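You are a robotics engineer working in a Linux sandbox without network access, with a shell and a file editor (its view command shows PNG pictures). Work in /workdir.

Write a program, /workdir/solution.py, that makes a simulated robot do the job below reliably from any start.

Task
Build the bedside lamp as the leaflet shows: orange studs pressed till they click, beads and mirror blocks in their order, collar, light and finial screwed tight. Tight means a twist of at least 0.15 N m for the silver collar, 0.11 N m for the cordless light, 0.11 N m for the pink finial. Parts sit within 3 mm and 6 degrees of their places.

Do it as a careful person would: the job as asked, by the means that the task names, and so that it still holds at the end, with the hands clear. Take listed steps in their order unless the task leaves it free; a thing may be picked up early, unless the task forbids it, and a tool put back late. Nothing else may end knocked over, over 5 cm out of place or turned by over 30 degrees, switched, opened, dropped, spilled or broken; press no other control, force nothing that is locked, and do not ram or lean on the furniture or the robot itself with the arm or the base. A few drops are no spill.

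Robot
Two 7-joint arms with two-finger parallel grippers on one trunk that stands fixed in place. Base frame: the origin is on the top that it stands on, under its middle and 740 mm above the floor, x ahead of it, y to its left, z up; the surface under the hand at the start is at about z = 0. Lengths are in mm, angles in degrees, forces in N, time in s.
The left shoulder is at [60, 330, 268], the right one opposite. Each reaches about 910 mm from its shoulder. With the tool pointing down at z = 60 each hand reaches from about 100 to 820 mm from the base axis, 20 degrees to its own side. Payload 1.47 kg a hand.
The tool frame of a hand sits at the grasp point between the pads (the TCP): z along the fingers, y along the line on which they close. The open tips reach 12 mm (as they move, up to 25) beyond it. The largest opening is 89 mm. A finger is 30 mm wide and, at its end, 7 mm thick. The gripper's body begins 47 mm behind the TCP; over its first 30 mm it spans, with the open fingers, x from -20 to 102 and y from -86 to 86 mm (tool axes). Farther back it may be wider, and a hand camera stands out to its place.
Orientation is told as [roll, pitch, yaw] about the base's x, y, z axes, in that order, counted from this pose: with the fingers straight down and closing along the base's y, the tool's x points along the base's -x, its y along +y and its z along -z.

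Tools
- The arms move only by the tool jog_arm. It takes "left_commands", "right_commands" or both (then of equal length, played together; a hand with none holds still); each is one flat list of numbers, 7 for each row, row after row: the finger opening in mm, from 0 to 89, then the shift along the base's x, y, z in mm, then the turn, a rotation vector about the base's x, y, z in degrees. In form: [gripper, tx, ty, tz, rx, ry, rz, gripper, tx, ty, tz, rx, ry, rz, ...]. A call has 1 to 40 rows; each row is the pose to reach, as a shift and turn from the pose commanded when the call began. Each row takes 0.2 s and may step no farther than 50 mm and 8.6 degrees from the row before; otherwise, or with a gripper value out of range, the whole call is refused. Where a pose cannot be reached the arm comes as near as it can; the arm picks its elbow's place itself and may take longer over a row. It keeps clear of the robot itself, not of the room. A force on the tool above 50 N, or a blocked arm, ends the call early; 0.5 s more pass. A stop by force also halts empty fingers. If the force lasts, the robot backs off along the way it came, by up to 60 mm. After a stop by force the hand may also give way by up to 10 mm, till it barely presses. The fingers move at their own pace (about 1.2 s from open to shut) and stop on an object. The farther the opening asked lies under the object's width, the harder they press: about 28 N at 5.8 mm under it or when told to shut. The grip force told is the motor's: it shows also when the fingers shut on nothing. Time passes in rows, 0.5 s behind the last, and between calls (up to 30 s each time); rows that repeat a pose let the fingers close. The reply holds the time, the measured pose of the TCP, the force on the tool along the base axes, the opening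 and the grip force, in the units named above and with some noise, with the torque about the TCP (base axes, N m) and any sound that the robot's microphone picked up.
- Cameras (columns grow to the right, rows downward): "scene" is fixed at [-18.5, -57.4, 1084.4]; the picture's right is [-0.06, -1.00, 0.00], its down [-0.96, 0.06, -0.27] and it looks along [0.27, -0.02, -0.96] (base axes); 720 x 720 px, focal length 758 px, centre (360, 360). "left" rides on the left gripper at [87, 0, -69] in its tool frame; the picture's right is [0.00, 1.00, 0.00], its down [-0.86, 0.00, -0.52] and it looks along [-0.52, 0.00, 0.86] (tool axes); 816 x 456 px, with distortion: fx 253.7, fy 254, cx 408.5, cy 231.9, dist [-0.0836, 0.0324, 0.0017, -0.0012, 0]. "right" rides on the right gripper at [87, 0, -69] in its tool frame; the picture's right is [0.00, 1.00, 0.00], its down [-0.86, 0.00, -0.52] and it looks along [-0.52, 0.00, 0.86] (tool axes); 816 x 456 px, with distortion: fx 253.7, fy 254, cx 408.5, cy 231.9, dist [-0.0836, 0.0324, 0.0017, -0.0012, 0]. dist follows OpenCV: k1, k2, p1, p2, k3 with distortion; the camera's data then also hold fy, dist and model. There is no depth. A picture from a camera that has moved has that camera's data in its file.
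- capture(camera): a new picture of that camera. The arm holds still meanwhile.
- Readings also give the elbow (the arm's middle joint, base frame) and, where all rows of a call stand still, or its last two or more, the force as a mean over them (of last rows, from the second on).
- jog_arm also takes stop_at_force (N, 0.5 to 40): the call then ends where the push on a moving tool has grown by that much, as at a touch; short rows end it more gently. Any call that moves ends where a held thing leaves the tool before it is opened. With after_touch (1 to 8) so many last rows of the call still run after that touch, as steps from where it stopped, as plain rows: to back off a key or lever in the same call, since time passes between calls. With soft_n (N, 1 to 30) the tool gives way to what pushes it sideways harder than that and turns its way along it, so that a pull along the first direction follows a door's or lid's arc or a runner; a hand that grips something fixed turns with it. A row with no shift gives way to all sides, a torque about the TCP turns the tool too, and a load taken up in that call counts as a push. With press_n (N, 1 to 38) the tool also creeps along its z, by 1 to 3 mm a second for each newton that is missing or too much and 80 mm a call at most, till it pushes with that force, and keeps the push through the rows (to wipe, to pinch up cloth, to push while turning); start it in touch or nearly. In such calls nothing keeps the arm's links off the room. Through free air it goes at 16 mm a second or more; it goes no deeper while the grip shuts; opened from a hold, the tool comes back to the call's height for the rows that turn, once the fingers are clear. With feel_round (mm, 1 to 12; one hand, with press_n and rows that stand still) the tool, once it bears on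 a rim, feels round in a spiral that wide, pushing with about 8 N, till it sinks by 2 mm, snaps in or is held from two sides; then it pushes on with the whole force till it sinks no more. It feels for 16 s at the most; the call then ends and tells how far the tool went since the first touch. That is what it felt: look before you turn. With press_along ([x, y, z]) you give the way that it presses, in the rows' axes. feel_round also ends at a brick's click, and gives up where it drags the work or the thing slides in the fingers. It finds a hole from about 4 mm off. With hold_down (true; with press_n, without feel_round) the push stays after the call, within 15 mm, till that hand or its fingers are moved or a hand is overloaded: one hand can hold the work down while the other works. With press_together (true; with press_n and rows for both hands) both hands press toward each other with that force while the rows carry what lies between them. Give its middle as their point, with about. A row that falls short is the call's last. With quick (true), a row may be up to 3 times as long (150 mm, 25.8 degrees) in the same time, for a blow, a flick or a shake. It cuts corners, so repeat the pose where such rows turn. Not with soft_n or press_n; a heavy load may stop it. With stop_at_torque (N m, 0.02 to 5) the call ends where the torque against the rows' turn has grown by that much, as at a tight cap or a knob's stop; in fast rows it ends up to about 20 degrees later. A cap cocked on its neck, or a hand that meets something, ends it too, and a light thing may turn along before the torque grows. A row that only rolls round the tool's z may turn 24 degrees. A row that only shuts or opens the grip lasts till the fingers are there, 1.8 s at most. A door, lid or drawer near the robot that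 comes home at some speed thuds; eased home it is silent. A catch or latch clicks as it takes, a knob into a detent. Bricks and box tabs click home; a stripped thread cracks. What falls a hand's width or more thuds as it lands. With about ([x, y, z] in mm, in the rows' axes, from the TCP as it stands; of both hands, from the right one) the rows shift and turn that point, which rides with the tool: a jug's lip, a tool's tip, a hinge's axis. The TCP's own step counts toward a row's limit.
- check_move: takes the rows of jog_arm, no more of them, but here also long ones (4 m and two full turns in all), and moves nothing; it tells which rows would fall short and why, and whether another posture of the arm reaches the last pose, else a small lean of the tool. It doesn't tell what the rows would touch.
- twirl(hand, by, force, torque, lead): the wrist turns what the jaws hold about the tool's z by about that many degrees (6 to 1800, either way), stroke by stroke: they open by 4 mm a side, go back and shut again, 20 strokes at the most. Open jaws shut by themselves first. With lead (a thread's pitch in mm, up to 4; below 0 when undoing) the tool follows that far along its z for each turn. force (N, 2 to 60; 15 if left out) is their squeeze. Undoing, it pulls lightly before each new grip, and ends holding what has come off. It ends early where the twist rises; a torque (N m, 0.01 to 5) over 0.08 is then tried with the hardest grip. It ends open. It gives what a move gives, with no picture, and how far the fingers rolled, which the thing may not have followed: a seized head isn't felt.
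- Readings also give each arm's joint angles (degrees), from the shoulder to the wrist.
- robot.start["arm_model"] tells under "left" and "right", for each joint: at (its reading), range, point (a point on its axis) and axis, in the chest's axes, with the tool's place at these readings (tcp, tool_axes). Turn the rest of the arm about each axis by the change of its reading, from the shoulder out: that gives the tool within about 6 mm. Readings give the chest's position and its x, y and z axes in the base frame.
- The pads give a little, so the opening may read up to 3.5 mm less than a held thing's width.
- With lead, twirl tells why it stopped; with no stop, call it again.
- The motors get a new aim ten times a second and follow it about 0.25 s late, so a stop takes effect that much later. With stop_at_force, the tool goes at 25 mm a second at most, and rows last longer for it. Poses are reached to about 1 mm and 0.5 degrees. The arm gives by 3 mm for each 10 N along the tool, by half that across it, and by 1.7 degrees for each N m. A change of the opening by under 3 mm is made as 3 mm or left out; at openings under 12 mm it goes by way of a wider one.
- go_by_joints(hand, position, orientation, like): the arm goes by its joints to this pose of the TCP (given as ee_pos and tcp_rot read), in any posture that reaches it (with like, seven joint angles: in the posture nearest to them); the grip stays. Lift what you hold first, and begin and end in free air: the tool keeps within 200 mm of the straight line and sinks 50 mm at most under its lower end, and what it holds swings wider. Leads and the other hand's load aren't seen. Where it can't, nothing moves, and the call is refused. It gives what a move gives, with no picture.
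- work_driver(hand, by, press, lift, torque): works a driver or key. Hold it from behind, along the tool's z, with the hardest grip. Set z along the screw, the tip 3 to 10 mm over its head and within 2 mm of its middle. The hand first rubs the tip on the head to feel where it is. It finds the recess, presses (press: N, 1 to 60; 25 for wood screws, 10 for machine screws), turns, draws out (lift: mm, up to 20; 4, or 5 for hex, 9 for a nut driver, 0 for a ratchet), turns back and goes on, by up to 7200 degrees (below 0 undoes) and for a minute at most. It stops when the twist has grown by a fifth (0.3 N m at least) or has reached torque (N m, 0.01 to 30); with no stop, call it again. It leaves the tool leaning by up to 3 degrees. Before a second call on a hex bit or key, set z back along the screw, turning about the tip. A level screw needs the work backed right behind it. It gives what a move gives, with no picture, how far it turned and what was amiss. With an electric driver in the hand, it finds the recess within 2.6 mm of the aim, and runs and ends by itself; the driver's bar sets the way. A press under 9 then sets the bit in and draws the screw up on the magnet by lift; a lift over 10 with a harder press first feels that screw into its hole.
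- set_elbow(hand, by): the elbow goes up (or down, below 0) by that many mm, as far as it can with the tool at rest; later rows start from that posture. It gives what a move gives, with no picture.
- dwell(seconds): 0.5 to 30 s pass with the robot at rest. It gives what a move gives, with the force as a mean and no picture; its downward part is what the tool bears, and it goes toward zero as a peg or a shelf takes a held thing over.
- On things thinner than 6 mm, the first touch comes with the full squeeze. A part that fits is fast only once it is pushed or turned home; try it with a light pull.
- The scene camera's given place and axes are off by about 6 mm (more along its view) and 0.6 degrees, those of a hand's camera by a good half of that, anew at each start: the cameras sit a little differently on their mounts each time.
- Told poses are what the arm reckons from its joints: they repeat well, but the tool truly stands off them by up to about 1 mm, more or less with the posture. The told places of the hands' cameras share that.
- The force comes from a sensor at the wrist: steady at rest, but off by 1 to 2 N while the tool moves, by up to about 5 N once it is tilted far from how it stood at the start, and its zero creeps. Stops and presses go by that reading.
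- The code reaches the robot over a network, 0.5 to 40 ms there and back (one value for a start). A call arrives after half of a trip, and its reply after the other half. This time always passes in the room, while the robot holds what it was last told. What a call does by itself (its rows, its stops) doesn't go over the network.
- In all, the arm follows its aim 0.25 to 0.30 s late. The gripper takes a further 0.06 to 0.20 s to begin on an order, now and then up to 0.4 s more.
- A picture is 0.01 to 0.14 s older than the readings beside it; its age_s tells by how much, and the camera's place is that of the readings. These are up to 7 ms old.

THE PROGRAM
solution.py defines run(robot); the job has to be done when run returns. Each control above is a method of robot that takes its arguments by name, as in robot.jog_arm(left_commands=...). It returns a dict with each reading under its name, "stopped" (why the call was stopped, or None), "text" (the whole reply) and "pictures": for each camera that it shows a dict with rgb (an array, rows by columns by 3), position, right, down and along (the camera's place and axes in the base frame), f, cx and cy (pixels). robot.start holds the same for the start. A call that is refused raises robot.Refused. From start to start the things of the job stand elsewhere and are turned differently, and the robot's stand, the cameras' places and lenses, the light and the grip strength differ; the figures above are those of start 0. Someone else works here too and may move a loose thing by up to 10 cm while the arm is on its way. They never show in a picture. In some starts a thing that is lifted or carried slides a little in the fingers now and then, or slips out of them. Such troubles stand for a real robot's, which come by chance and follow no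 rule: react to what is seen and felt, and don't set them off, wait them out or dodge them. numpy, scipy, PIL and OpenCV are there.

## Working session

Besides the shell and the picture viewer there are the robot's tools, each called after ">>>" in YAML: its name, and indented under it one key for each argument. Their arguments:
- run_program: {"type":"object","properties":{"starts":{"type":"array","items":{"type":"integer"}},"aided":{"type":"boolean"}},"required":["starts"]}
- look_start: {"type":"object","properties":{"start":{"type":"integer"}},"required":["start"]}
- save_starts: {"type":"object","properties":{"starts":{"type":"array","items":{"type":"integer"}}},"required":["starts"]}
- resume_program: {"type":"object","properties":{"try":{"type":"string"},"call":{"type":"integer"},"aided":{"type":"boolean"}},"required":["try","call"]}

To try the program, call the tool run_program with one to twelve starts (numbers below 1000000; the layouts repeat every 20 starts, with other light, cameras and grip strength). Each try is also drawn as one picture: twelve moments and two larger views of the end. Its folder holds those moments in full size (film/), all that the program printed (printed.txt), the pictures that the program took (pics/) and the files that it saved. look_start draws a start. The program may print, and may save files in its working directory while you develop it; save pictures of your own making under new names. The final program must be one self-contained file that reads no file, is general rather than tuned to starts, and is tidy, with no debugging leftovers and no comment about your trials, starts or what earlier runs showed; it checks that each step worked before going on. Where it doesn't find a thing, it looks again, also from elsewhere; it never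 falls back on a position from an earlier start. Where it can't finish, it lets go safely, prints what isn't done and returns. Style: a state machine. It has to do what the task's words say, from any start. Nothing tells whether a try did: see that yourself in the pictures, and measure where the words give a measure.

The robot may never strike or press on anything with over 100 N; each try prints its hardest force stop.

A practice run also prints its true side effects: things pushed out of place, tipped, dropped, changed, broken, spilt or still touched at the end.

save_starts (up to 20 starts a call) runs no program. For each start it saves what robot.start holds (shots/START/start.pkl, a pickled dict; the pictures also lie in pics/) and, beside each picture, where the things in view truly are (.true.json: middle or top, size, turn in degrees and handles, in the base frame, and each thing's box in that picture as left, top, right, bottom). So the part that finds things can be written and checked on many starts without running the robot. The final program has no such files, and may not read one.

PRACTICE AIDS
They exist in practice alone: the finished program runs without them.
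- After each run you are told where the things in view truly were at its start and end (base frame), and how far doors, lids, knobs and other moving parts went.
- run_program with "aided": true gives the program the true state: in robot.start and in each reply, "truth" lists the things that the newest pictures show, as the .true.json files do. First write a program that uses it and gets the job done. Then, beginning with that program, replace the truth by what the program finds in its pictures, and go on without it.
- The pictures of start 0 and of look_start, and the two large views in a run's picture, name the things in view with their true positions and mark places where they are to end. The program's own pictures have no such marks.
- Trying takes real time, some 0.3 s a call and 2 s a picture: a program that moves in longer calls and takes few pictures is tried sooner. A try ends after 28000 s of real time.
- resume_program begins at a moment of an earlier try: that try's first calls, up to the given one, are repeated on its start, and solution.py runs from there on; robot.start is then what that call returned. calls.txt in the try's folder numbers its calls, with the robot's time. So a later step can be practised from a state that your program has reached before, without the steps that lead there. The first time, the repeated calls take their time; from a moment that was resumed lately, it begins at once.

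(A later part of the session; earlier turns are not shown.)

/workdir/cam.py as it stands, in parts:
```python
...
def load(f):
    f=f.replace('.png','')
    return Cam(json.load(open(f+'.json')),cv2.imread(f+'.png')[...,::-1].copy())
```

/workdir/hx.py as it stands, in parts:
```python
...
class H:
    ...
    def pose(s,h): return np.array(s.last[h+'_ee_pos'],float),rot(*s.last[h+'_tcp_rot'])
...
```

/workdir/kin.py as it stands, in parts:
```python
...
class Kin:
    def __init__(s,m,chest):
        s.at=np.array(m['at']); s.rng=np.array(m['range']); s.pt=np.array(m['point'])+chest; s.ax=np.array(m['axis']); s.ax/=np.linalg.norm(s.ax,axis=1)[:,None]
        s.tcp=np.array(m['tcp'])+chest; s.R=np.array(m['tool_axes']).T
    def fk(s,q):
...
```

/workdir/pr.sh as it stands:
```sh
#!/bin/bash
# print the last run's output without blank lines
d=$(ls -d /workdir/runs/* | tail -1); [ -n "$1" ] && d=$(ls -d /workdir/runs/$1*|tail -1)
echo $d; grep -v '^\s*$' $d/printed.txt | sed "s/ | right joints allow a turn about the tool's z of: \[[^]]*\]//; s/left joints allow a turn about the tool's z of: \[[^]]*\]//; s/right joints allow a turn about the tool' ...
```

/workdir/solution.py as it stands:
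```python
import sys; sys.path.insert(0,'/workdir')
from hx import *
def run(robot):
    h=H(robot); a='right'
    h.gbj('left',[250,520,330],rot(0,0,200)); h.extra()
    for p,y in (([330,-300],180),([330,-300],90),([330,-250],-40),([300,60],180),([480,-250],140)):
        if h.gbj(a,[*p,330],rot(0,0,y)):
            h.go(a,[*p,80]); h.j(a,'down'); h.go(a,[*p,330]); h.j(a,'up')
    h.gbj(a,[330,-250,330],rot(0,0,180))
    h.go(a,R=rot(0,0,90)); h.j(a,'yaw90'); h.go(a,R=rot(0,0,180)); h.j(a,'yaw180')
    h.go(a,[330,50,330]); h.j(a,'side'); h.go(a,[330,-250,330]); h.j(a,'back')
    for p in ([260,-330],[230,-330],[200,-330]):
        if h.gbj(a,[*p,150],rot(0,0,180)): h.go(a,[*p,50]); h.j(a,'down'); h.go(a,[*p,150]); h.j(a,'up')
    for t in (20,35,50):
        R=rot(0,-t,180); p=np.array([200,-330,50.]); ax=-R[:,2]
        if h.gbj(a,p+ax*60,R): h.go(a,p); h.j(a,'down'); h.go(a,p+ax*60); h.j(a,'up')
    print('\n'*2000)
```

```bash
cd /workdir; ./pr.sh | tr -s ' '
```

```text
/workdir/runs/012_start9
gbj [250 520 330] [ 0. 0. -160.] ik [-45. -41. -0. 135. 0. 86. -25.] 0 -> [-46.4, -41.4, 0.8, 135.3, 0.8, 86, -25.8] [249.8, 520.4, 330] [0.2, 0.2, -159.9] dt 3.2 None
gbj [ 330 -300 330] [ 0. 0. 180.] ik [ 6. -41. -0. 135. 0. 86. 6.] 0 -> [6.1, -40.7, 0.1, 134.9, 0.2, 85.8, 6.2] [330, -299.7, 329.5] [-0.1, 0, -179.9] dt 3.7 None
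 down [5.9, -23.7, 0.3, 167.4, 0.4, 36.4, 5.8] [329.7, -300.5, 80.4] [-0.1, -0.1, -179.9] [] None
 up [5.6, -40.9, 0.4, 135, 0.4, 85.8, 5.8] [329.9, -300.1, 329.9] [-0.1, 0.1, -179.9] [] None
gbj [ 330 -300 330] [ 0. 0. 90.] ik [ 6. -41. -0. 135. 0. 86. 96.] 0 -> [7.2, -40.8, -0.6, 135, -0.4, 85.8, 96.7] [330.1, -300.1, 329.7] [0, 0, 90] dt 2.6 None
 down [6.6, -23.7, -0.2, 167.4, -0.2, 36.4, 96.5] [329.7, -299.9, 80.4] [0.1, 0.1, 90.1] [] None
 up [7.4, -40.9, -0.7, 135, -0.5, 85.8, 96.8] [329.8, -300.3, 330] [-0.1, 0, 90.1] [] None
gbj [ 330 -250 330] [ 0. 0. -40.] ik [ 16. -39. -0. 134. 0. 85. -124.] 0 -> [18.3, -38.8, -1.2, 133.7, -0.8, 85, -122.6] [330.1, -250.1, 330] [0, -0.1, -40] dt 5.1 None
 down [18.1, -21.2, -1.7, 165.5, -1.2, 35.7, -122.6] [329.6, -250, 80.1] [-0.1, 0, -40] [] None
 up [18.2, -38.9, -1.2, 133.9, -0.8, 84.8, -122.6] [329.8, -249.9, 329.3] [0.1, -0.1, -40] [] None
gbj [300 60 330] [ 0. 0. 180.] ik [ 58. -4. -0. 105. 0. 79. 58.] 0 -> [51.8, -4.1, 6.3, 104.7, 0.5, 79.4, 58.2] [300.1, 60.3, 330] [0.1, 0, 179.9] dt 4.3 None
 down [56.1, 10.9, 2.3, 130.4, -0.6, 38.8, 59] [299.7, 59.7, 79.7] [0.1, -0.1, 179.9] [] None
 up [54, -4.2, 4.2, 104.8, 0.3, 79.4, 58.3] [299.6, 59.9, 330.3] [0, 0, 179.9] [] None
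gbj [ 480 -250 330] [ 0. 0. 140.] ik [ 11. -10. -0. 111. 0. 79. 51.] 0 -> [10.4, -10.1, 0.5, 111, 0, 79.1, 50.9] [479.8, -249.1, 330.2] [0.1, 0.1, 140.1] dt 2.5 None
 down [9.8, 6.3, 1, 136.6, -0.3, 37.1, 51.1] [480.9, -249.5, 79.9] [0.1, 0, 140] [] None
 up [9.3, -10.1, 1.3, 111.1, 0.1, 79, 50.5] [480.1, -251, 329.7] [0.1, 0.1, 140.1] [] None
gbj [ 330 -250 330] [ 0. 0. 180.] ik [ 16. -39. -0. 134. 0. 85. 16.] 0 -> [15.8, -38.8, 0.4, 133.9, 0.4, 84.8, 16] [330.2, -249.9, 329.8] [-0.2, 0.1, -179.9] dt 1.6 None
 yaw90 [-8.6, -40.9, 17, 133.3, 11.1, 86.6, 93.7] [330.2, -250.1, 329.7] [0.2, 0, 89.9] [] None
 yaw180 [14.7, -38.5, 1.3, 133.7, 0.8, 85, 15.6] [330.2, -249.8, 329.3] [0.1, -0.2, -180] [] None
 side [22.6, -3.2, 30.9, 103.2, 1.8, 79.6, 53.3] [329.9, 48.9, 330.4] [0, -0.1, 179.9] [] None
 back [14.7, -38.6, 1.2, 133.7, 0.9, 85.1, 15.6] [329.7, -249.9, 329.8] [-0.1, -0.2, 179.9] [] None
gbj [ 260 -330 150] [ 0. 0. 180.] ik [ -0. -58. 0. 172. -0. 65. -0.] 0 -> [0.1, -57.6, -0.1, 172.2, -0.1, 65.4, 0.2] [260.3, -329.9, 150.1] [0.1, 0, 179.9] dt 2.3 None
 down [49.9, -73.4, -73.8, 176, -72.6, 74.6, 45.9] [259.7, -329.5, 49.7] [0, -0.2, 180] [] None
 up [53.3, -81.9, -47.9, 167.9, -47.4, 90, 44.4] [260.4, -330.1, 150.6] [0, 0.1, 180] [] None
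gbj [ 230 -330 150] [ 0. 0. 180.] ik [ -0. -70. 0. 176. -0. 74. -0.] 0 -> [0, -69.3, -0.1, 175.9, 0, 73.5, 0.1] [230.5, -329.9, 150.6] [-0.1, -0.1, 179.9] dt 1.9 None
 down [45.5, -111.5, -85, 181, -84.4, 111.2, 46.7] [230.9, -329.4, 50.4] [-0.3, 0, 180] [] None
 up [57.9, -99.1, -47.2, 171, -48.8, 105.1, 51.1] [228.9, -331, 149.1] [0, 0.1, 180] [] None
gbj [ 200 -330 150] [ 0. 0. 180.] ik [ -0. -83. -0. 179. 0. 84. -0.] 0 -> [0.2, -82.9, 0.3, 179, 0.1, 84, 0] [200.2, -329.5, 150.6] [0.1, 0, -179.8] dt 1.9 None
 down [47.8, -115.6, -59.5, 181.1, -58.9, 115.2, 48.9] [200.5, -329.9, 99.4] [0, -0.2, -179.9] ['row 2 (row 2: joint 2, 4 at its end (1 is at the shoulder); short by 16 mm and 0 degrees)'] None
 up [51.6, -103, -40.7, 174.6, -41.6, 107.2, 47.8] [200.5, -330.2, 149.6] [0.2, -0.1, -179.9] [] None
gbj [ 221. -330. 106.] [ 0. -20. 180.] ik [ -0. -37. 0. 168. -0. 68. -0.] 0 -> [0, -36.8, 0.1, 168.5, 0.1, 68.3, 0.2] [221, -329.6, 106.3] [0.1, -20, 179.8] dt 2.1 None
 down [0, -30.8, 0, 176.2, -0.1, 54.8, 0.2] [199.7, -330.2, 50.8] [0.1, -20.2, 179.8] [] None
 up [0.1, -36.8, 0, 168.6, 0, 68.2, 0.3] [221, -329.5, 105.9] [0.1, -19.9, 179.8] [] None
gbj [ 234. -330. 99.] [ 0. -35. 180.] ik [ -0. -14. 0. 156. -0. 73. -0.] 0 -> [0.1, -14.2, -0.1, 155.7, 0.1, 73.4, 0] [233.8, -329.6, 99.2] [-0.1, -34.9, 179.9] dt 2 None
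 down [0, -11.5, -0.2, 164.3, -0.1, 62.1, -0.1] [199.6, -330.8, 50.3] [-0.1, -34.9, 179.9] [] None
 up [0.2, -14.2, -0.1, 155.6, 0.2, 73.4, 0.1] [234.8, -329, 99.5] [-0.1, -34.8, 179.9] [] None
gbj [ 246. -330. 89.] [ 0. -50. 180.] ik [ -0. 5. -0. 143. -0. 82. -0.] 0 -> [0, 5.2, -0.2, 142.9, 0, 81.8, 0] [245.6, -330.6, 88.4] [0.1, -49.9, 179.8] dt 1.2 None
 down [0.1, 5.1, -0.1, 152.6, 0.1, 72.2, 0.1] [199.5, -329.6, 50.4] [0.1, -50, 179.8] [] None
 up [0.1, 5.2, -0.1, 142.8, 0, 81.9, 0.1] [246.1, -330, 88.5] [0, -49.9, 179.8] [] None
```

```bash
cd /workdir
mkdir -p src; cat > src/a_geometry.py <<'E'
"""Builds the bedside lamp: studs, beads and mirror blocks, collar, light, shade, finial.

Lengths are in mm, angles in degrees, forces in N. Every place is found anew with the
hand cameras; only the shapes of the robot and of the kit are known beforehand.
"""
from dataclasses import dataclass, field

import cv2
import numpy as np
from scipy.optimize import least_squares
from scipy.spatial.transform import Rotation

UP = np.array([0.0, 0.0, 1.0])
TOOL_DOWN = np.diag([-1.0, 1.0, -1.0])


class Setback(Exception):
    """A step did not go as planned; the state machine looks again and retries."""


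# ----------------------------------------------------------------------------- geometry

def unit(v):
    return v / np.maximum(np.linalg.norm(v, axis=-1, keepdims=True), 1e-9)


def turn(vector):
    """Rotation matrix of a rotation vector."""
    return Rotation.from_rotvec(vector, degrees=True).as_matrix()


def turn_between(start, end):
    """Rotation vector that takes one orientation to another."""
    return Rotation.from_matrix(end @ np.swapaxes(start, -1, -2)).as_rotvec(degrees=True)


def heading(angle):
    return np.array([np.cos(np.radians(angle)), np.sin(np.radians(angle)), 0.0])


def bearing(v):
    return np.degrees(np.arctan2(v[1], v[0]))


def wrap(angle, period=360.0):
    return (angle + period / 2) % period - period / 2


def angle_between(a, b):
    return np.degrees(np.arccos(np.clip(a @ b, -1.0, 1.0)))


def apart(a, b):
    """Distance seen from above."""
    return float(np.hypot(a[0] - b[0], a[1] - b[1]))


def hand_frame(yaw, lean=0.0):
    """Tool axes; a positive lean raises the camera's side of the hand."""
    return turn(UP * yaw) @ turn([0.0, lean, 0.0]) @ TOOL_DOWN


def upright_frame(axis, yaw=0.0):
    """Axes of a thing that was turned by yaw and then tipped so that its z lies along axis."""
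    hinge = np.cross(UP, axis)
    hinge = unit(hinge) if np.linalg.norm(hinge) > 1e-6 else np.array([1.0, 0.0, 0.0])
    return turn(hinge * angle_between(UP, axis)) @ turn(UP * yaw)


@dataclass
class Solid:
    """A box, or with round set a cylinder along its z, that the robot keeps clear of."""
    centre: np.ndarray
    half: np.ndarray
    frame: np.ndarray = field(default_factory=lambda: np.eye(3))
    round: bool = False

    @classmethod
    def box(cls, low, high):
        low, high = np.array(low, float), np.array(high, float)
        return cls((low + high) / 2, (high - low) / 2)

    @classmethod
    def rod(cls, a, b, radius):
        a, b = np.array(a, float), np.array(b, float)
        half = np.array([radius, radius, np.linalg.norm(b - a) / 2])
        return cls((a + b) / 2, half, upright_frame(unit(b - a)), True)

    def distance(self, points):
        local = np.abs((points - self.centre) @ self.frame)
        if self.round:
            local = np.stack([np.hypot(local[..., 0], local[..., 1]), local[..., 2]], -1)
        over = local - (self.half[1:] if self.round else self.half)
        outside = np.maximum(over, 0)
        return np.sqrt((outside * outside).sum(-1)) + np.minimum(over.max(-1), 0)


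def clearance(solids, points, radii=0.0, enough=40.0):
    """Least gap between the solids and each set of points (the last axis but one)."""
    gap = np.full(points.shape[:-2], enough)
    flat = points.reshape(-1, 3)
    low, high = flat.min(0), flat.max(0)
    for solid in solids:
        reach = np.abs(solid.frame) @ solid.half + enough + np.max(radii)
        if np.all(solid.centre + reach > low) and np.all(solid.centre - reach < high):
            gap = np.minimum(gap, (solid.distance(points) - radii).min(-1))
    return gap


E
cat > src/b_robot.py <<'E'
# ----------------------------------------------------------------------------- the robot's shape

FULL_OPEN = 89.0
FINGER_HALF_WIDTH = 16.0
LENS = np.array([87.0, 0.0, -69.0])
LENS_AXIS = np.array([-0.5172, 0.0, 0.8558])
STAND = [Solid.rod((0, 0, 0), (0, 0, 28), 53), Solid.rod((0, 0, 0), (0, 0, 75), 40),
         Solid.box((-106, -27, 71), (76, 27, 99)), Solid.rod((0, 0, 97), (-170, 0, 750), 22)]


def tip_reach(opening):
    """How far the finger tips stand beyond the TCP; they swing on links 55 mm long."""
    return np.sqrt(55.0 ** 2 - (opening / 2 - 9.0) ** 2) - 30.0


def lattice(xs, ys, zs):
    return np.stack(np.meshgrid(xs, ys, zs, indexing="ij"), -1).reshape(-1, 3)


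def finger_points(opening):
    """Points on both fingers and their links, in the tool frame."""
    tip, inner = tip_reach(opening), opening / 2
    across = np.linspace(-FINGER_HALF_WIDTH, FINGER_HALF_WIDTH, 5)
    one = np.vstack([lattice(across, [inner, inner + 7], [tip, tip - 6]),
                     lattice(across, [inner, inner + 14], tip - np.array([12, 24, 36, 48])),
                     lattice([-7, 7], [inner + 26], [tip - 46]),
                     lattice([-7, 7], [62 + max(0, opening - 18) * 0.34], [-46, -58, -72])])
    return np.vstack([one, one * [1, -1, 1]])


def body_points():
    """Points on the gripper's body, the box on its back and the camera, in the tool frame."""
    around = np.radians(np.arange(0, 360, 18))
    oval = np.sign([np.cos(around), np.sin(around)]) * np.abs([np.cos(around), np.sin(around)]) ** 0.7
    rings = [np.c_[oval[0] * x, oval[1] * y, np.full(len(around), z)] for z, x, y in
             ((-47, 24, 52), (-72, 28, 53), (-98, 31, 51), (-124, 34, 47), (-150, 37, 41), (-185, 37, 37))]
    camera = lattice([-13, 13], [-13, 0, 13], [-26, -13, 0]) @ turn([0, -31.1, 0]).T + LENS
    bracket = np.vstack([np.linspace([37, y, -120], [78, y, -92], 5) for y in (-7, 7)])
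    return np.vstack(rings + [lattice([-12, 0, 12], np.linspace(-40, 40, 7), [-47]), camera, bracket,
                              lattice([-44, -56], [-18, -6, 6, 18], [-80, -100, -121])])


BODY = body_points()


def placed(points, position, frame):
    """Points given in a frame, for one pose or an array of poses."""
    return points @ np.swapaxes(frame, -1, -2) + position[..., None, :]


class Chain:
    """Kinematics of one arm, for many postures at once."""
    LINK_RADII = np.array([72.0, 72, 72, 72, 70, 62, 58, 62, 78, 52, 46])

    def __init__(self, model, origin):
        self.at = np.array(model["at"], float)
        self.low, self.high = np.array(model["range"], float).T
        self.points = np.array(model["point"], float) + origin
        self.axes = unit(np.array(model["axis"], float))
        self.tcp = np.array(model["tcp"], float) + origin
        self.frame = Rotation.from_matrix(np.array(model["tool_axes"], float).T).as_matrix()
        self.cross = np.array([np.cross(np.eye(3), axis) for axis in self.axes])
        self.shoulder = self.points[0]
        foot = self.shoulder * [1, 1, 0]
        self.column = [Solid.rod(foot, foot + UP * 20, 65), Solid.rod(foot, foot + UP * 160, 50),
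                       Solid.rod(foot + UP * 160, self.shoulder + UP * 50, 85),
                       Solid.box(foot + [-105, -30, 0], foot + [0, 30, 70])]

    def forward(self, q):
        """Tool position, tool axes, joint points and joint axes of postures q."""
        angles = np.radians(q - self.at)[..., None, None]
        frame, shift = np.tile(np.eye(3), (len(q), 1, 1)), np.zeros((len(q), 3))
        points, axes = [], []
        for i, cross in enumerate(self.cross):
            points.append(frame @ self.points[i] + shift)
            axes.append(frame @ self.axes[i])
            frame = frame @ (np.eye(3) + np.sin(angles[:, i]) * cross + (1 - np.cos(angles[:, i])) * (cross @ cross))
            shift = points[i] - frame @ self.points[i]
        return frame @ self.tcp + shift, frame @ self.frame, np.stack(points, 1), np.stack(axes, 1)

    def follow(self, q, position, frame, steps=4, settle=False):
        """Least joint motion to a pose, as the robot does it; settle also raises the elbow."""
        q = np.array(q, float)
        for step in range(steps + 1):
            at, axes, points, spins = self.forward(q)
            error = np.c_[(position - at) / 300, np.radians(turn_between(axes, frame))]
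            if step == steps:
                return q, np.abs(error).max(1) < 0.004
            jacobian = np.concatenate([np.cross(spins, at[:, None] - points) / 300, spins], 2)
            flipped = np.swapaxes(jacobian, 1, 2)
            inverse = jacobian @ np.linalg.inv(flipped @ jacobian + 1e-4 * np.eye(6))
            move = (inverse @ error[..., None])[..., 0]
            if settle and step < steps - 3:
                wish = np.radians(-q * [0, 0, 0.4, 0, 0.1, 0, 0])[..., None]
                move += (wish - inverse @ (flipped @ wish))[..., 0]
            q += np.degrees(move * np.minimum(1, 0.5 / (np.abs(move).max(1, keepdims=True) + 1e-9)))
            if settle:
                q[:, 6] = wrap(q[:, 6])
                q[:, :6] = np.clip(q[:, :6], self.low[:6], self.high[:6])

    def solve(self, position, frame):
        """Elbow-up postures for an array of poses, and which of them reach their pose."""
        wrist = position - frame[:, :, 2] * 200 - self.shoulder
        q = np.tile([0.0, -10.0, 0.0, 120.0, 0.0, 60.0, 0.0], (len(position), 1))
        q[:, 0] = np.degrees(np.arctan2(wrist[:, 1], wrist[:, 0])) * self.axes[0, 2]
        _, axes, _, spins = self.forward(q)
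        roll = np.einsum("ni,ni->n", np.cross(axes[:, :, 1], frame[:, :, 1]), spins[:, 6])
        q[:, 6] = np.degrees(np.arctan2(roll, np.einsum("ni,ni->n", axes[:, :, 1], frame[:, :, 1])))
        return self.follow(q, position, frame, 22, settle=True)

    def slack(self, q):
        """Degrees left to the nearest joint limit or to a stretched elbow."""
        return np.minimum(np.minimum(q - self.low, self.high - q).min(-1), q[..., 3] - 30)

    def links(self, q):
        """Centres of the balls that wrap the arm's links, from the shoulder to the flange."""
        points = self.forward(q)[2]
        shoulder, elbow, wrist, flange = points[:, 1], points[:, 3], points[:, 5], points[:, 6]
        return np.stack([shoulder + (elbow - shoulder) * s for s in (0.25, 0.5, 0.75, 1)]
                        + [elbow + (wrist - elbow) * s for s in (0.2, 0.4, 0.6, 0.8, 1)]
                        + [wrist + (flange - wrist) * s for s in (0.55, 1)], 1)


E
cat > /tmp/t1.py <<'E'
import pickle,time
exec(open('/workdir/src/a_geometry.py').read()+open('/workdir/src/b_robot.py').read())
np.set_printoptions(precision=1,suppress=True,linewidth=150)
st=pickle.load(open('/workdir/shots/0/start.pkl','rb'))
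for h,sg in (('right',1),('left',-1)):
    c=Chain(st['arm_model'][h],np.array(st['chest position']))
    print(c.forward(np.array([st[h+'_joint angles']]))[0],st[h+'_ee_pos'])
    P=[];F=[]
    for p,y,l in (([330,-300,330],90,0),([300,60,80],180,0),([200,-330,50],180,-35),([200,-330,50],180,35),([154,-367,30],160,40),([350,-150,40],120,60),([350,-150,40],-120,60),([350,-150,40],0,60),([350,-150,40],0,-30)):
        P.append(np.array(p)*[1,sg,1]); F.append(hand_frame(y*sg,l))
    t=time.time(); q,ok=c.solve(np.array(P,float),np.array(F)); print(time.time()-t); print(np.c_[q,ok,c.slack(q)])
print(hand_frame(180,35)@LENS, hand_frame(180,-35)@LENS, BODY.shape, finger_points(40).shape)
E
python3 /tmp/t1.py
```

```text
[[ 377.4 -267.8  320.2]] [377.6, -267.5, 320.2]
0.008202552795410156
[[   6.3  -40.7   -0.   134.9    0.    85.9   96.3    1.    46.1]
 [  58.4   10.9    0.   130.3    0.    38.7   58.4    1.    50.7]
 [   0.   -11.2   -0.   164.2    0.    62.1   -0.     1.    16.8]
 [  -2.3 -116.    -0.9  181.     0.3  128.8   -1.1    0.     0. ]
 [ 164.8 -116.    10.3  181.     8.9  166.2 -178.9    0.    -3.9]
 [  64.1   24.1   -3.2  134.   -50.2   71.8  159.6    1.    15.4]
 [  88.5 -101.2 -109.   172.6   42.5  -43.9 -148.5    1.     8.4]
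 [  18.    40.2    1.7  103.5   16.1   94.4 -167.9    1.     7.1]
 [ -47.5  -28.8   84.9  170.1  -38.3  -14.3  -97.9    1.    10.9]]
[[439.6 143.4 280.6]] [439.1, 143.5, 280.3]
0.015574455261230469
[[   6.4  -40.8   -0.   134.9    0.    85.9   96.4    1.    46.1]
 [  58.4   11.     0.   130.3   -0.    38.7   58.4    1.    50.7]
 [   0.   -11.3   -0.   164.2    0.    62.1    0.     1.    16.8]
 [   2.9 -116.     1.2  181.    -0.4  128.8    1.5    0.     0. ]
 [ 164.4 -116.     9.6  181.     8.3  166.2 -179.     0.    -4. ]
 [  64.1   24.1   -3.2  134.   -50.2   71.8  159.6    1.    15.4]
 [  88.6 -101.1 -109.1  172.6   42.4  -43.9 -148.4    1.     8.4]
 [  18.    40.2    1.7  103.5   16.1   94.4 -167.8    1.     7.2]
 [ -47.4  -28.7   84.9  170.1  -38.3  -14.2  -97.9    1.    10.9]]
[ 31.7  -0.  106.4] [110.8  -0.    6.6] (193, 3) (136, 3)
```

```bash
cd /workdir; ls; cat src/a_geometry.py src/b_robot.py
```

```text
__pycache__
cam.py
hx.py
kin.py
mont.py
pics
pr.sh
runs
shots
solution.py
src
start0
tt.py
"""Builds the bedside lamp: studs, beads and mirror blocks, collar, light, shade, finial.

Lengths are in mm, angles in degrees, forces in N. Every place is found anew with the
hand cameras; only the shapes of the robot and of the kit are known beforehand.
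"""
from dataclasses import dataclass, field

import cv2
import numpy as np
from scipy.optimize import least_squares
from scipy.spatial.transform import Rotation

UP = np.array([0.0, 0.0, 1.0])
TOOL_DOWN = np.diag([-1.0, 1.0, -1.0])


class Setback(Exception):
    """A step did not go as planned; the state machine looks again and retries."""


# ----------------------------------------------------------------------------- geometry

def unit(v):
    return v / np.maximum(np.linalg.norm(v, axis=-1, keepdims=True), 1e-9)


def turn(vector):
    """Rotation matrix of a rotation vector."""
    return Rotation.from_rotvec(vector, degrees=True).as_matrix()


def turn_between(start, end):
    """Rotation vector that takes one orientation to another."""
    return Rotation.from_matrix(end @ np.swapaxes(start, -1, -2)).as_rotvec(degrees=True)


def heading(angle):
    return np.array([np.cos(np.radians(angle)), np.sin(np.radians(angle)), 0.0])


def bearing(v):
    return np.degrees(np.arctan2(v[1], v[0]))


def wrap(angle, period=360.0):
    return (angle + period / 2) % period - period / 2


def angle_between(a, b):
    return np.degrees(np.arccos(np.clip(a @ b, -1.0, 1.0)))


def apart(a, b):
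    """Distance seen from above."""
    return float(np.hypot(a[0] - b[0], a[1] - b[1]))


def hand_frame(yaw, lean=0.0):
    """Tool axes; a positive lean raises the camera's side of the hand."""
    return turn(UP * yaw) @ turn([0.0, lean, 0.0]) @ TOOL_DOWN


def upright_frame(axis, yaw=0.0):
    """Axes of a thing that was turned by yaw and then tipped so that its z lies along axis."""
    hinge = np.cross(UP, axis)
    hinge = unit(hinge) if np.linalg.norm(hinge) > 1e-6 else np.array([1.0, 0.0, 0.0])
    return turn(hinge * angle_between(UP, axis)) @ turn(UP * yaw)


@dataclass
class Solid:
    """A box, or with round set a cylinder along its z, that the robot keeps clear of."""
    centre: np.ndarray
    half: np.ndarray
    frame: np.ndarray = field(default_factory=lambda: np.eye(3))
    round: bool = False

    @classmethod
    def box(cls, low, high):
        low, high = np.array(low, float), np.array(high, float)
        return cls((low + high) / 2, (high - low) / 2)

    @classmethod
    def rod(cls, a, b, radius):
        a, b = np.array(a, float), np.array(b, float)
        half = np.array([radius, radius, np.linalg.norm(b - a) / 2])
        return cls((a + b) / 2, half, upright_frame(unit(b - a)), True)

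    def distance(self, points):
        local = np.abs((points - self.centre) @ self.frame)
        if self.round:
            local = np.stack([np.hypot(local[..., 0], local[..., 1]), local[..., 2]], -1)
        over = local - (self.half[1:] if self.round else self.half)
        outside = np.maximum(over, 0)
        return np.sqrt((outside * outside).sum(-1)) + np.minimum(over.max(-1), 0)


def clearance(solids, points, radii=0.0, enough=40.0):
    """Least gap between the solids and each set of points (the last axis but one)."""
    gap = np.full(points.shape[:-2], enough)
    flat = points.reshape(-1, 3)
    low, high = flat.min(0), flat.max(0)
    for solid in solids:
        reach = np.abs(solid.frame) @ solid.half + enough + np.max(radii)
        if np.all(solid.centre + reach > low) and np.all(solid.centre - reach < high):
            gap = np.minimum(gap, (solid.distance(points) - radii).min(-1))
    return gap


# ----------------------------------------------------------------------------- the robot's shape

FULL_OPEN = 89.0
FINGER_HALF_WIDTH = 16.0
LENS = np.array([87.0, 0.0, -69.0])
LENS_AXIS = np.array([-0.5172, 0.0, 0.8558])
STAND = [Solid.rod((0, 0, 0), (0, 0, 28), 53), Solid.rod((0, 0, 0), (0, 0, 75), 40),
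         Solid.box((-106, -27, 71), (76, 27, 99)), Solid.rod((0, 0, 97), (-170, 0, 750), 22)]


def tip_reach(opening):
    """How far the finger tips stand beyond the TCP; they swing on links 55 mm long."""
    return np.sqrt(55.0 ** 2 - (opening / 2 - 9.0) ** 2) - 30.0


def lattice(xs, ys, zs):
    return np.stack(np.meshgrid(xs, ys, zs, indexing="ij"), -1).reshape(-1, 3)


def finger_points(opening):
    """Points on both fingers and their links, in the tool frame."""
    tip, inner = tip_reach(opening), opening / 2
    across = np.linspace(-FINGER_HALF_WIDTH, FINGER_HALF_WIDTH, 5)
    one = np.vstack([lattice(across, [inner, inner + 7], [tip, tip - 6]),
                     lattice(across, [inner, inner + 14], tip - np.array([12, 24, 36, 48])),
                     lattice([-7, 7], [inner + 26], [tip - 46]),
                     lattice([-7, 7], [62 + max(0, opening - 18) * 0.34], [-46, -58, -72])])
    return np.vstack([one, one * [1, -1, 1]])


def body_points():
    """Points on the gripper's body, the box on its back and the camera, in the tool frame."""
    around = np.radians(np.arange(0, 360, 18))
    oval = np.sign([np.cos(around), np.sin(around)]) * np.abs([np.cos(around), np.sin(around)]) ** 0.7
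    rings = [np.c_[oval[0] * x, oval[1] * y, np.full(len(around), z)] for z, x, y in
             ((-47, 24, 52), (-72, 28, 53), (-98, 31, 51), (-124, 34, 47), (-150, 37, 41), (-185, 37, 37))]
    camera = lattice([-13, 13], [-13, 0, 13], [-26, -13, 0]) @ turn([0, -31.1, 0]).T + LENS
    bracket = np.vstack([np.linspace([37, y, -120], [78, y, -92], 5) for y in (-7, 7)])
    return np.vstack(rings + [lattice([-12, 0, 12], np.linspace(-40, 40, 7), [-47]), camera, bracket,
                              lattice([-44, -56], [-18, -6, 6, 18], [-80, -100, -121])])


BODY = body_points()


def placed(points, position, frame):
    """Points given in a frame, for one pose or an array of poses."""
    return points @ np.swapaxes(frame, -1, -2) + position[..., None, :]


class Chain:
    """Kinematics of one arm, for many postures at once."""
    LINK_RADII = np.array([72.0, 72, 72, 72, 70, 62, 58, 62, 78, 52, 46])

    def __init__(self, model, origin):
        self.at = np.array(model["at"], float)
        self.low, self.high = np.array(model["range"], float).T
        self.points = np.array(model["point"], float) + origin
        self.axes = unit(np.array(model["axis"], float))
        self.tcp = np.array(model["tcp"], float) + origin
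        self.frame = Rotation.from_matrix(np.array(model["tool_axes"], float).T).as_matrix()
        self.cross = np.array([np.cross(np.eye(3), axis) for axis in self.axes])
        self.shoulder = self.points[0]
        foot = self.shoulder * [1, 1, 0]
        self.column = [Solid.rod(foot, foot + UP * 20, 65), Solid.rod(foot, foot + UP * 160, 50),
                       Solid.rod(foot + UP * 160, self.shoulder + UP * 50, 85),
                       Solid.box(foot + [-105, -30, 0], foot + [0, 30, 70])]

    def forward(self, q):
        """Tool position, tool axes, joint points and joint axes of postures q."""
        angles = np.radians(q - self.at)[..., None, None]
        frame, shift = np.tile(np.eye(3), (len(q), 1, 1)), np.zeros((len(q), 3))
        points, axes = [], []
        for i, cross in enumerate(self.cross):
            points.append(frame @ self.points[i] + shift)
            axes.append(frame @ self.axes[i])
            frame = frame @ (np.eye(3) + np.sin(angles[:, i]) * cross + (1 - np.cos(angles[:, i])) * (cross @ cross))
            shift = points[i] - frame @ self.points[i]
        return frame @ self.tcp + shift, frame @ self.frame, np.stack(points, 1), np.stack(axes, 1)

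    def follow(self, q, position, frame, steps=4, settle=False):
        """Least joint motion to a pose, as the robot does it; settle also raises the elbow."""
        q = np.array(q, float)
        for step in range(steps + 1):
            at, axes, points, spins = self.forward(q)
            error = np.c_[(position - at) / 300, np.radians(turn_between(axes, frame))]
            if step == steps:
                return q, np.abs(error).max(1) < 0.004
            jacobian = np.concatenate([np.cross(spins, at[:, None] - points) / 300, spins], 2)
            flipped = np.swapaxes(jacobian, 1, 2)
            inverse = jacobian @ np.linalg.inv(flipped @ jacobian + 1e-4 * np.eye(6))
            move = (inverse @ error[..., None])[..., 0]
            if settle and step < steps - 3:
                wish = np.radians(-q * [0, 0, 0.4, 0, 0.1, 0, 0])[..., None]
                move += (wish - inverse @ (flipped @ wish))[..., 0]
            q += np.degrees(move * np.minimum(1, 0.5 / (np.abs(move).max(1, keepdims=True) + 1e-9)))
            if settle:
                q[:, 6] = wrap(q[:, 6])
                q[:, :6] = np.clip(q[:, :6], self.low[:6], self.high[:6])

    def solve(self, position, frame):
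        """Elbow-up postures for an array of poses, and which of them reach their pose."""
        wrist = position - frame[:, :, 2] * 200 - self.shoulder
        q = np.tile([0.0, -10.0, 0.0, 120.0, 0.0, 60.0, 0.0], (len(position), 1))
        q[:, 0] = np.degrees(np.arctan2(wrist[:, 1], wrist[:, 0])) * self.axes[0, 2]
        _, axes, _, spins = self.forward(q)
        roll = np.einsum("ni,ni->n", np.cross(axes[:, :, 1], frame[:, :, 1]), spins[:, 6])
        q[:, 6] = np.degrees(np.arctan2(roll, np.einsum("ni,ni->n", axes[:, :, 1], frame[:, :, 1])))
        return self.follow(q, position, frame, 22, settle=True)

    def slack(self, q):
        """Degrees left to the nearest joint limit or to a stretched elbow."""
        return np.minimum(np.minimum(q - self.low, self.high - q).min(-1), q[..., 3] - 30)

    def links(self, q):
        """Centres of the balls that wrap the arm's links, from the shoulder to the flange."""
        points = self.forward(q)[2]
        shoulder, elbow, wrist, flange = points[:, 1], points[:, 3], points[:, 5], points[:, 6]
        return np.stack([shoulder + (elbow - shoulder) * s for s in (0.25, 0.5, 0.75, 1)]
                        + [elbow + (wrist - elbow) * s for s in (0.2, 0.4, 0.6, 0.8, 1)]
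                        + [wrist + (flange - wrist) * s for s in (0.55, 1)], 1)
```

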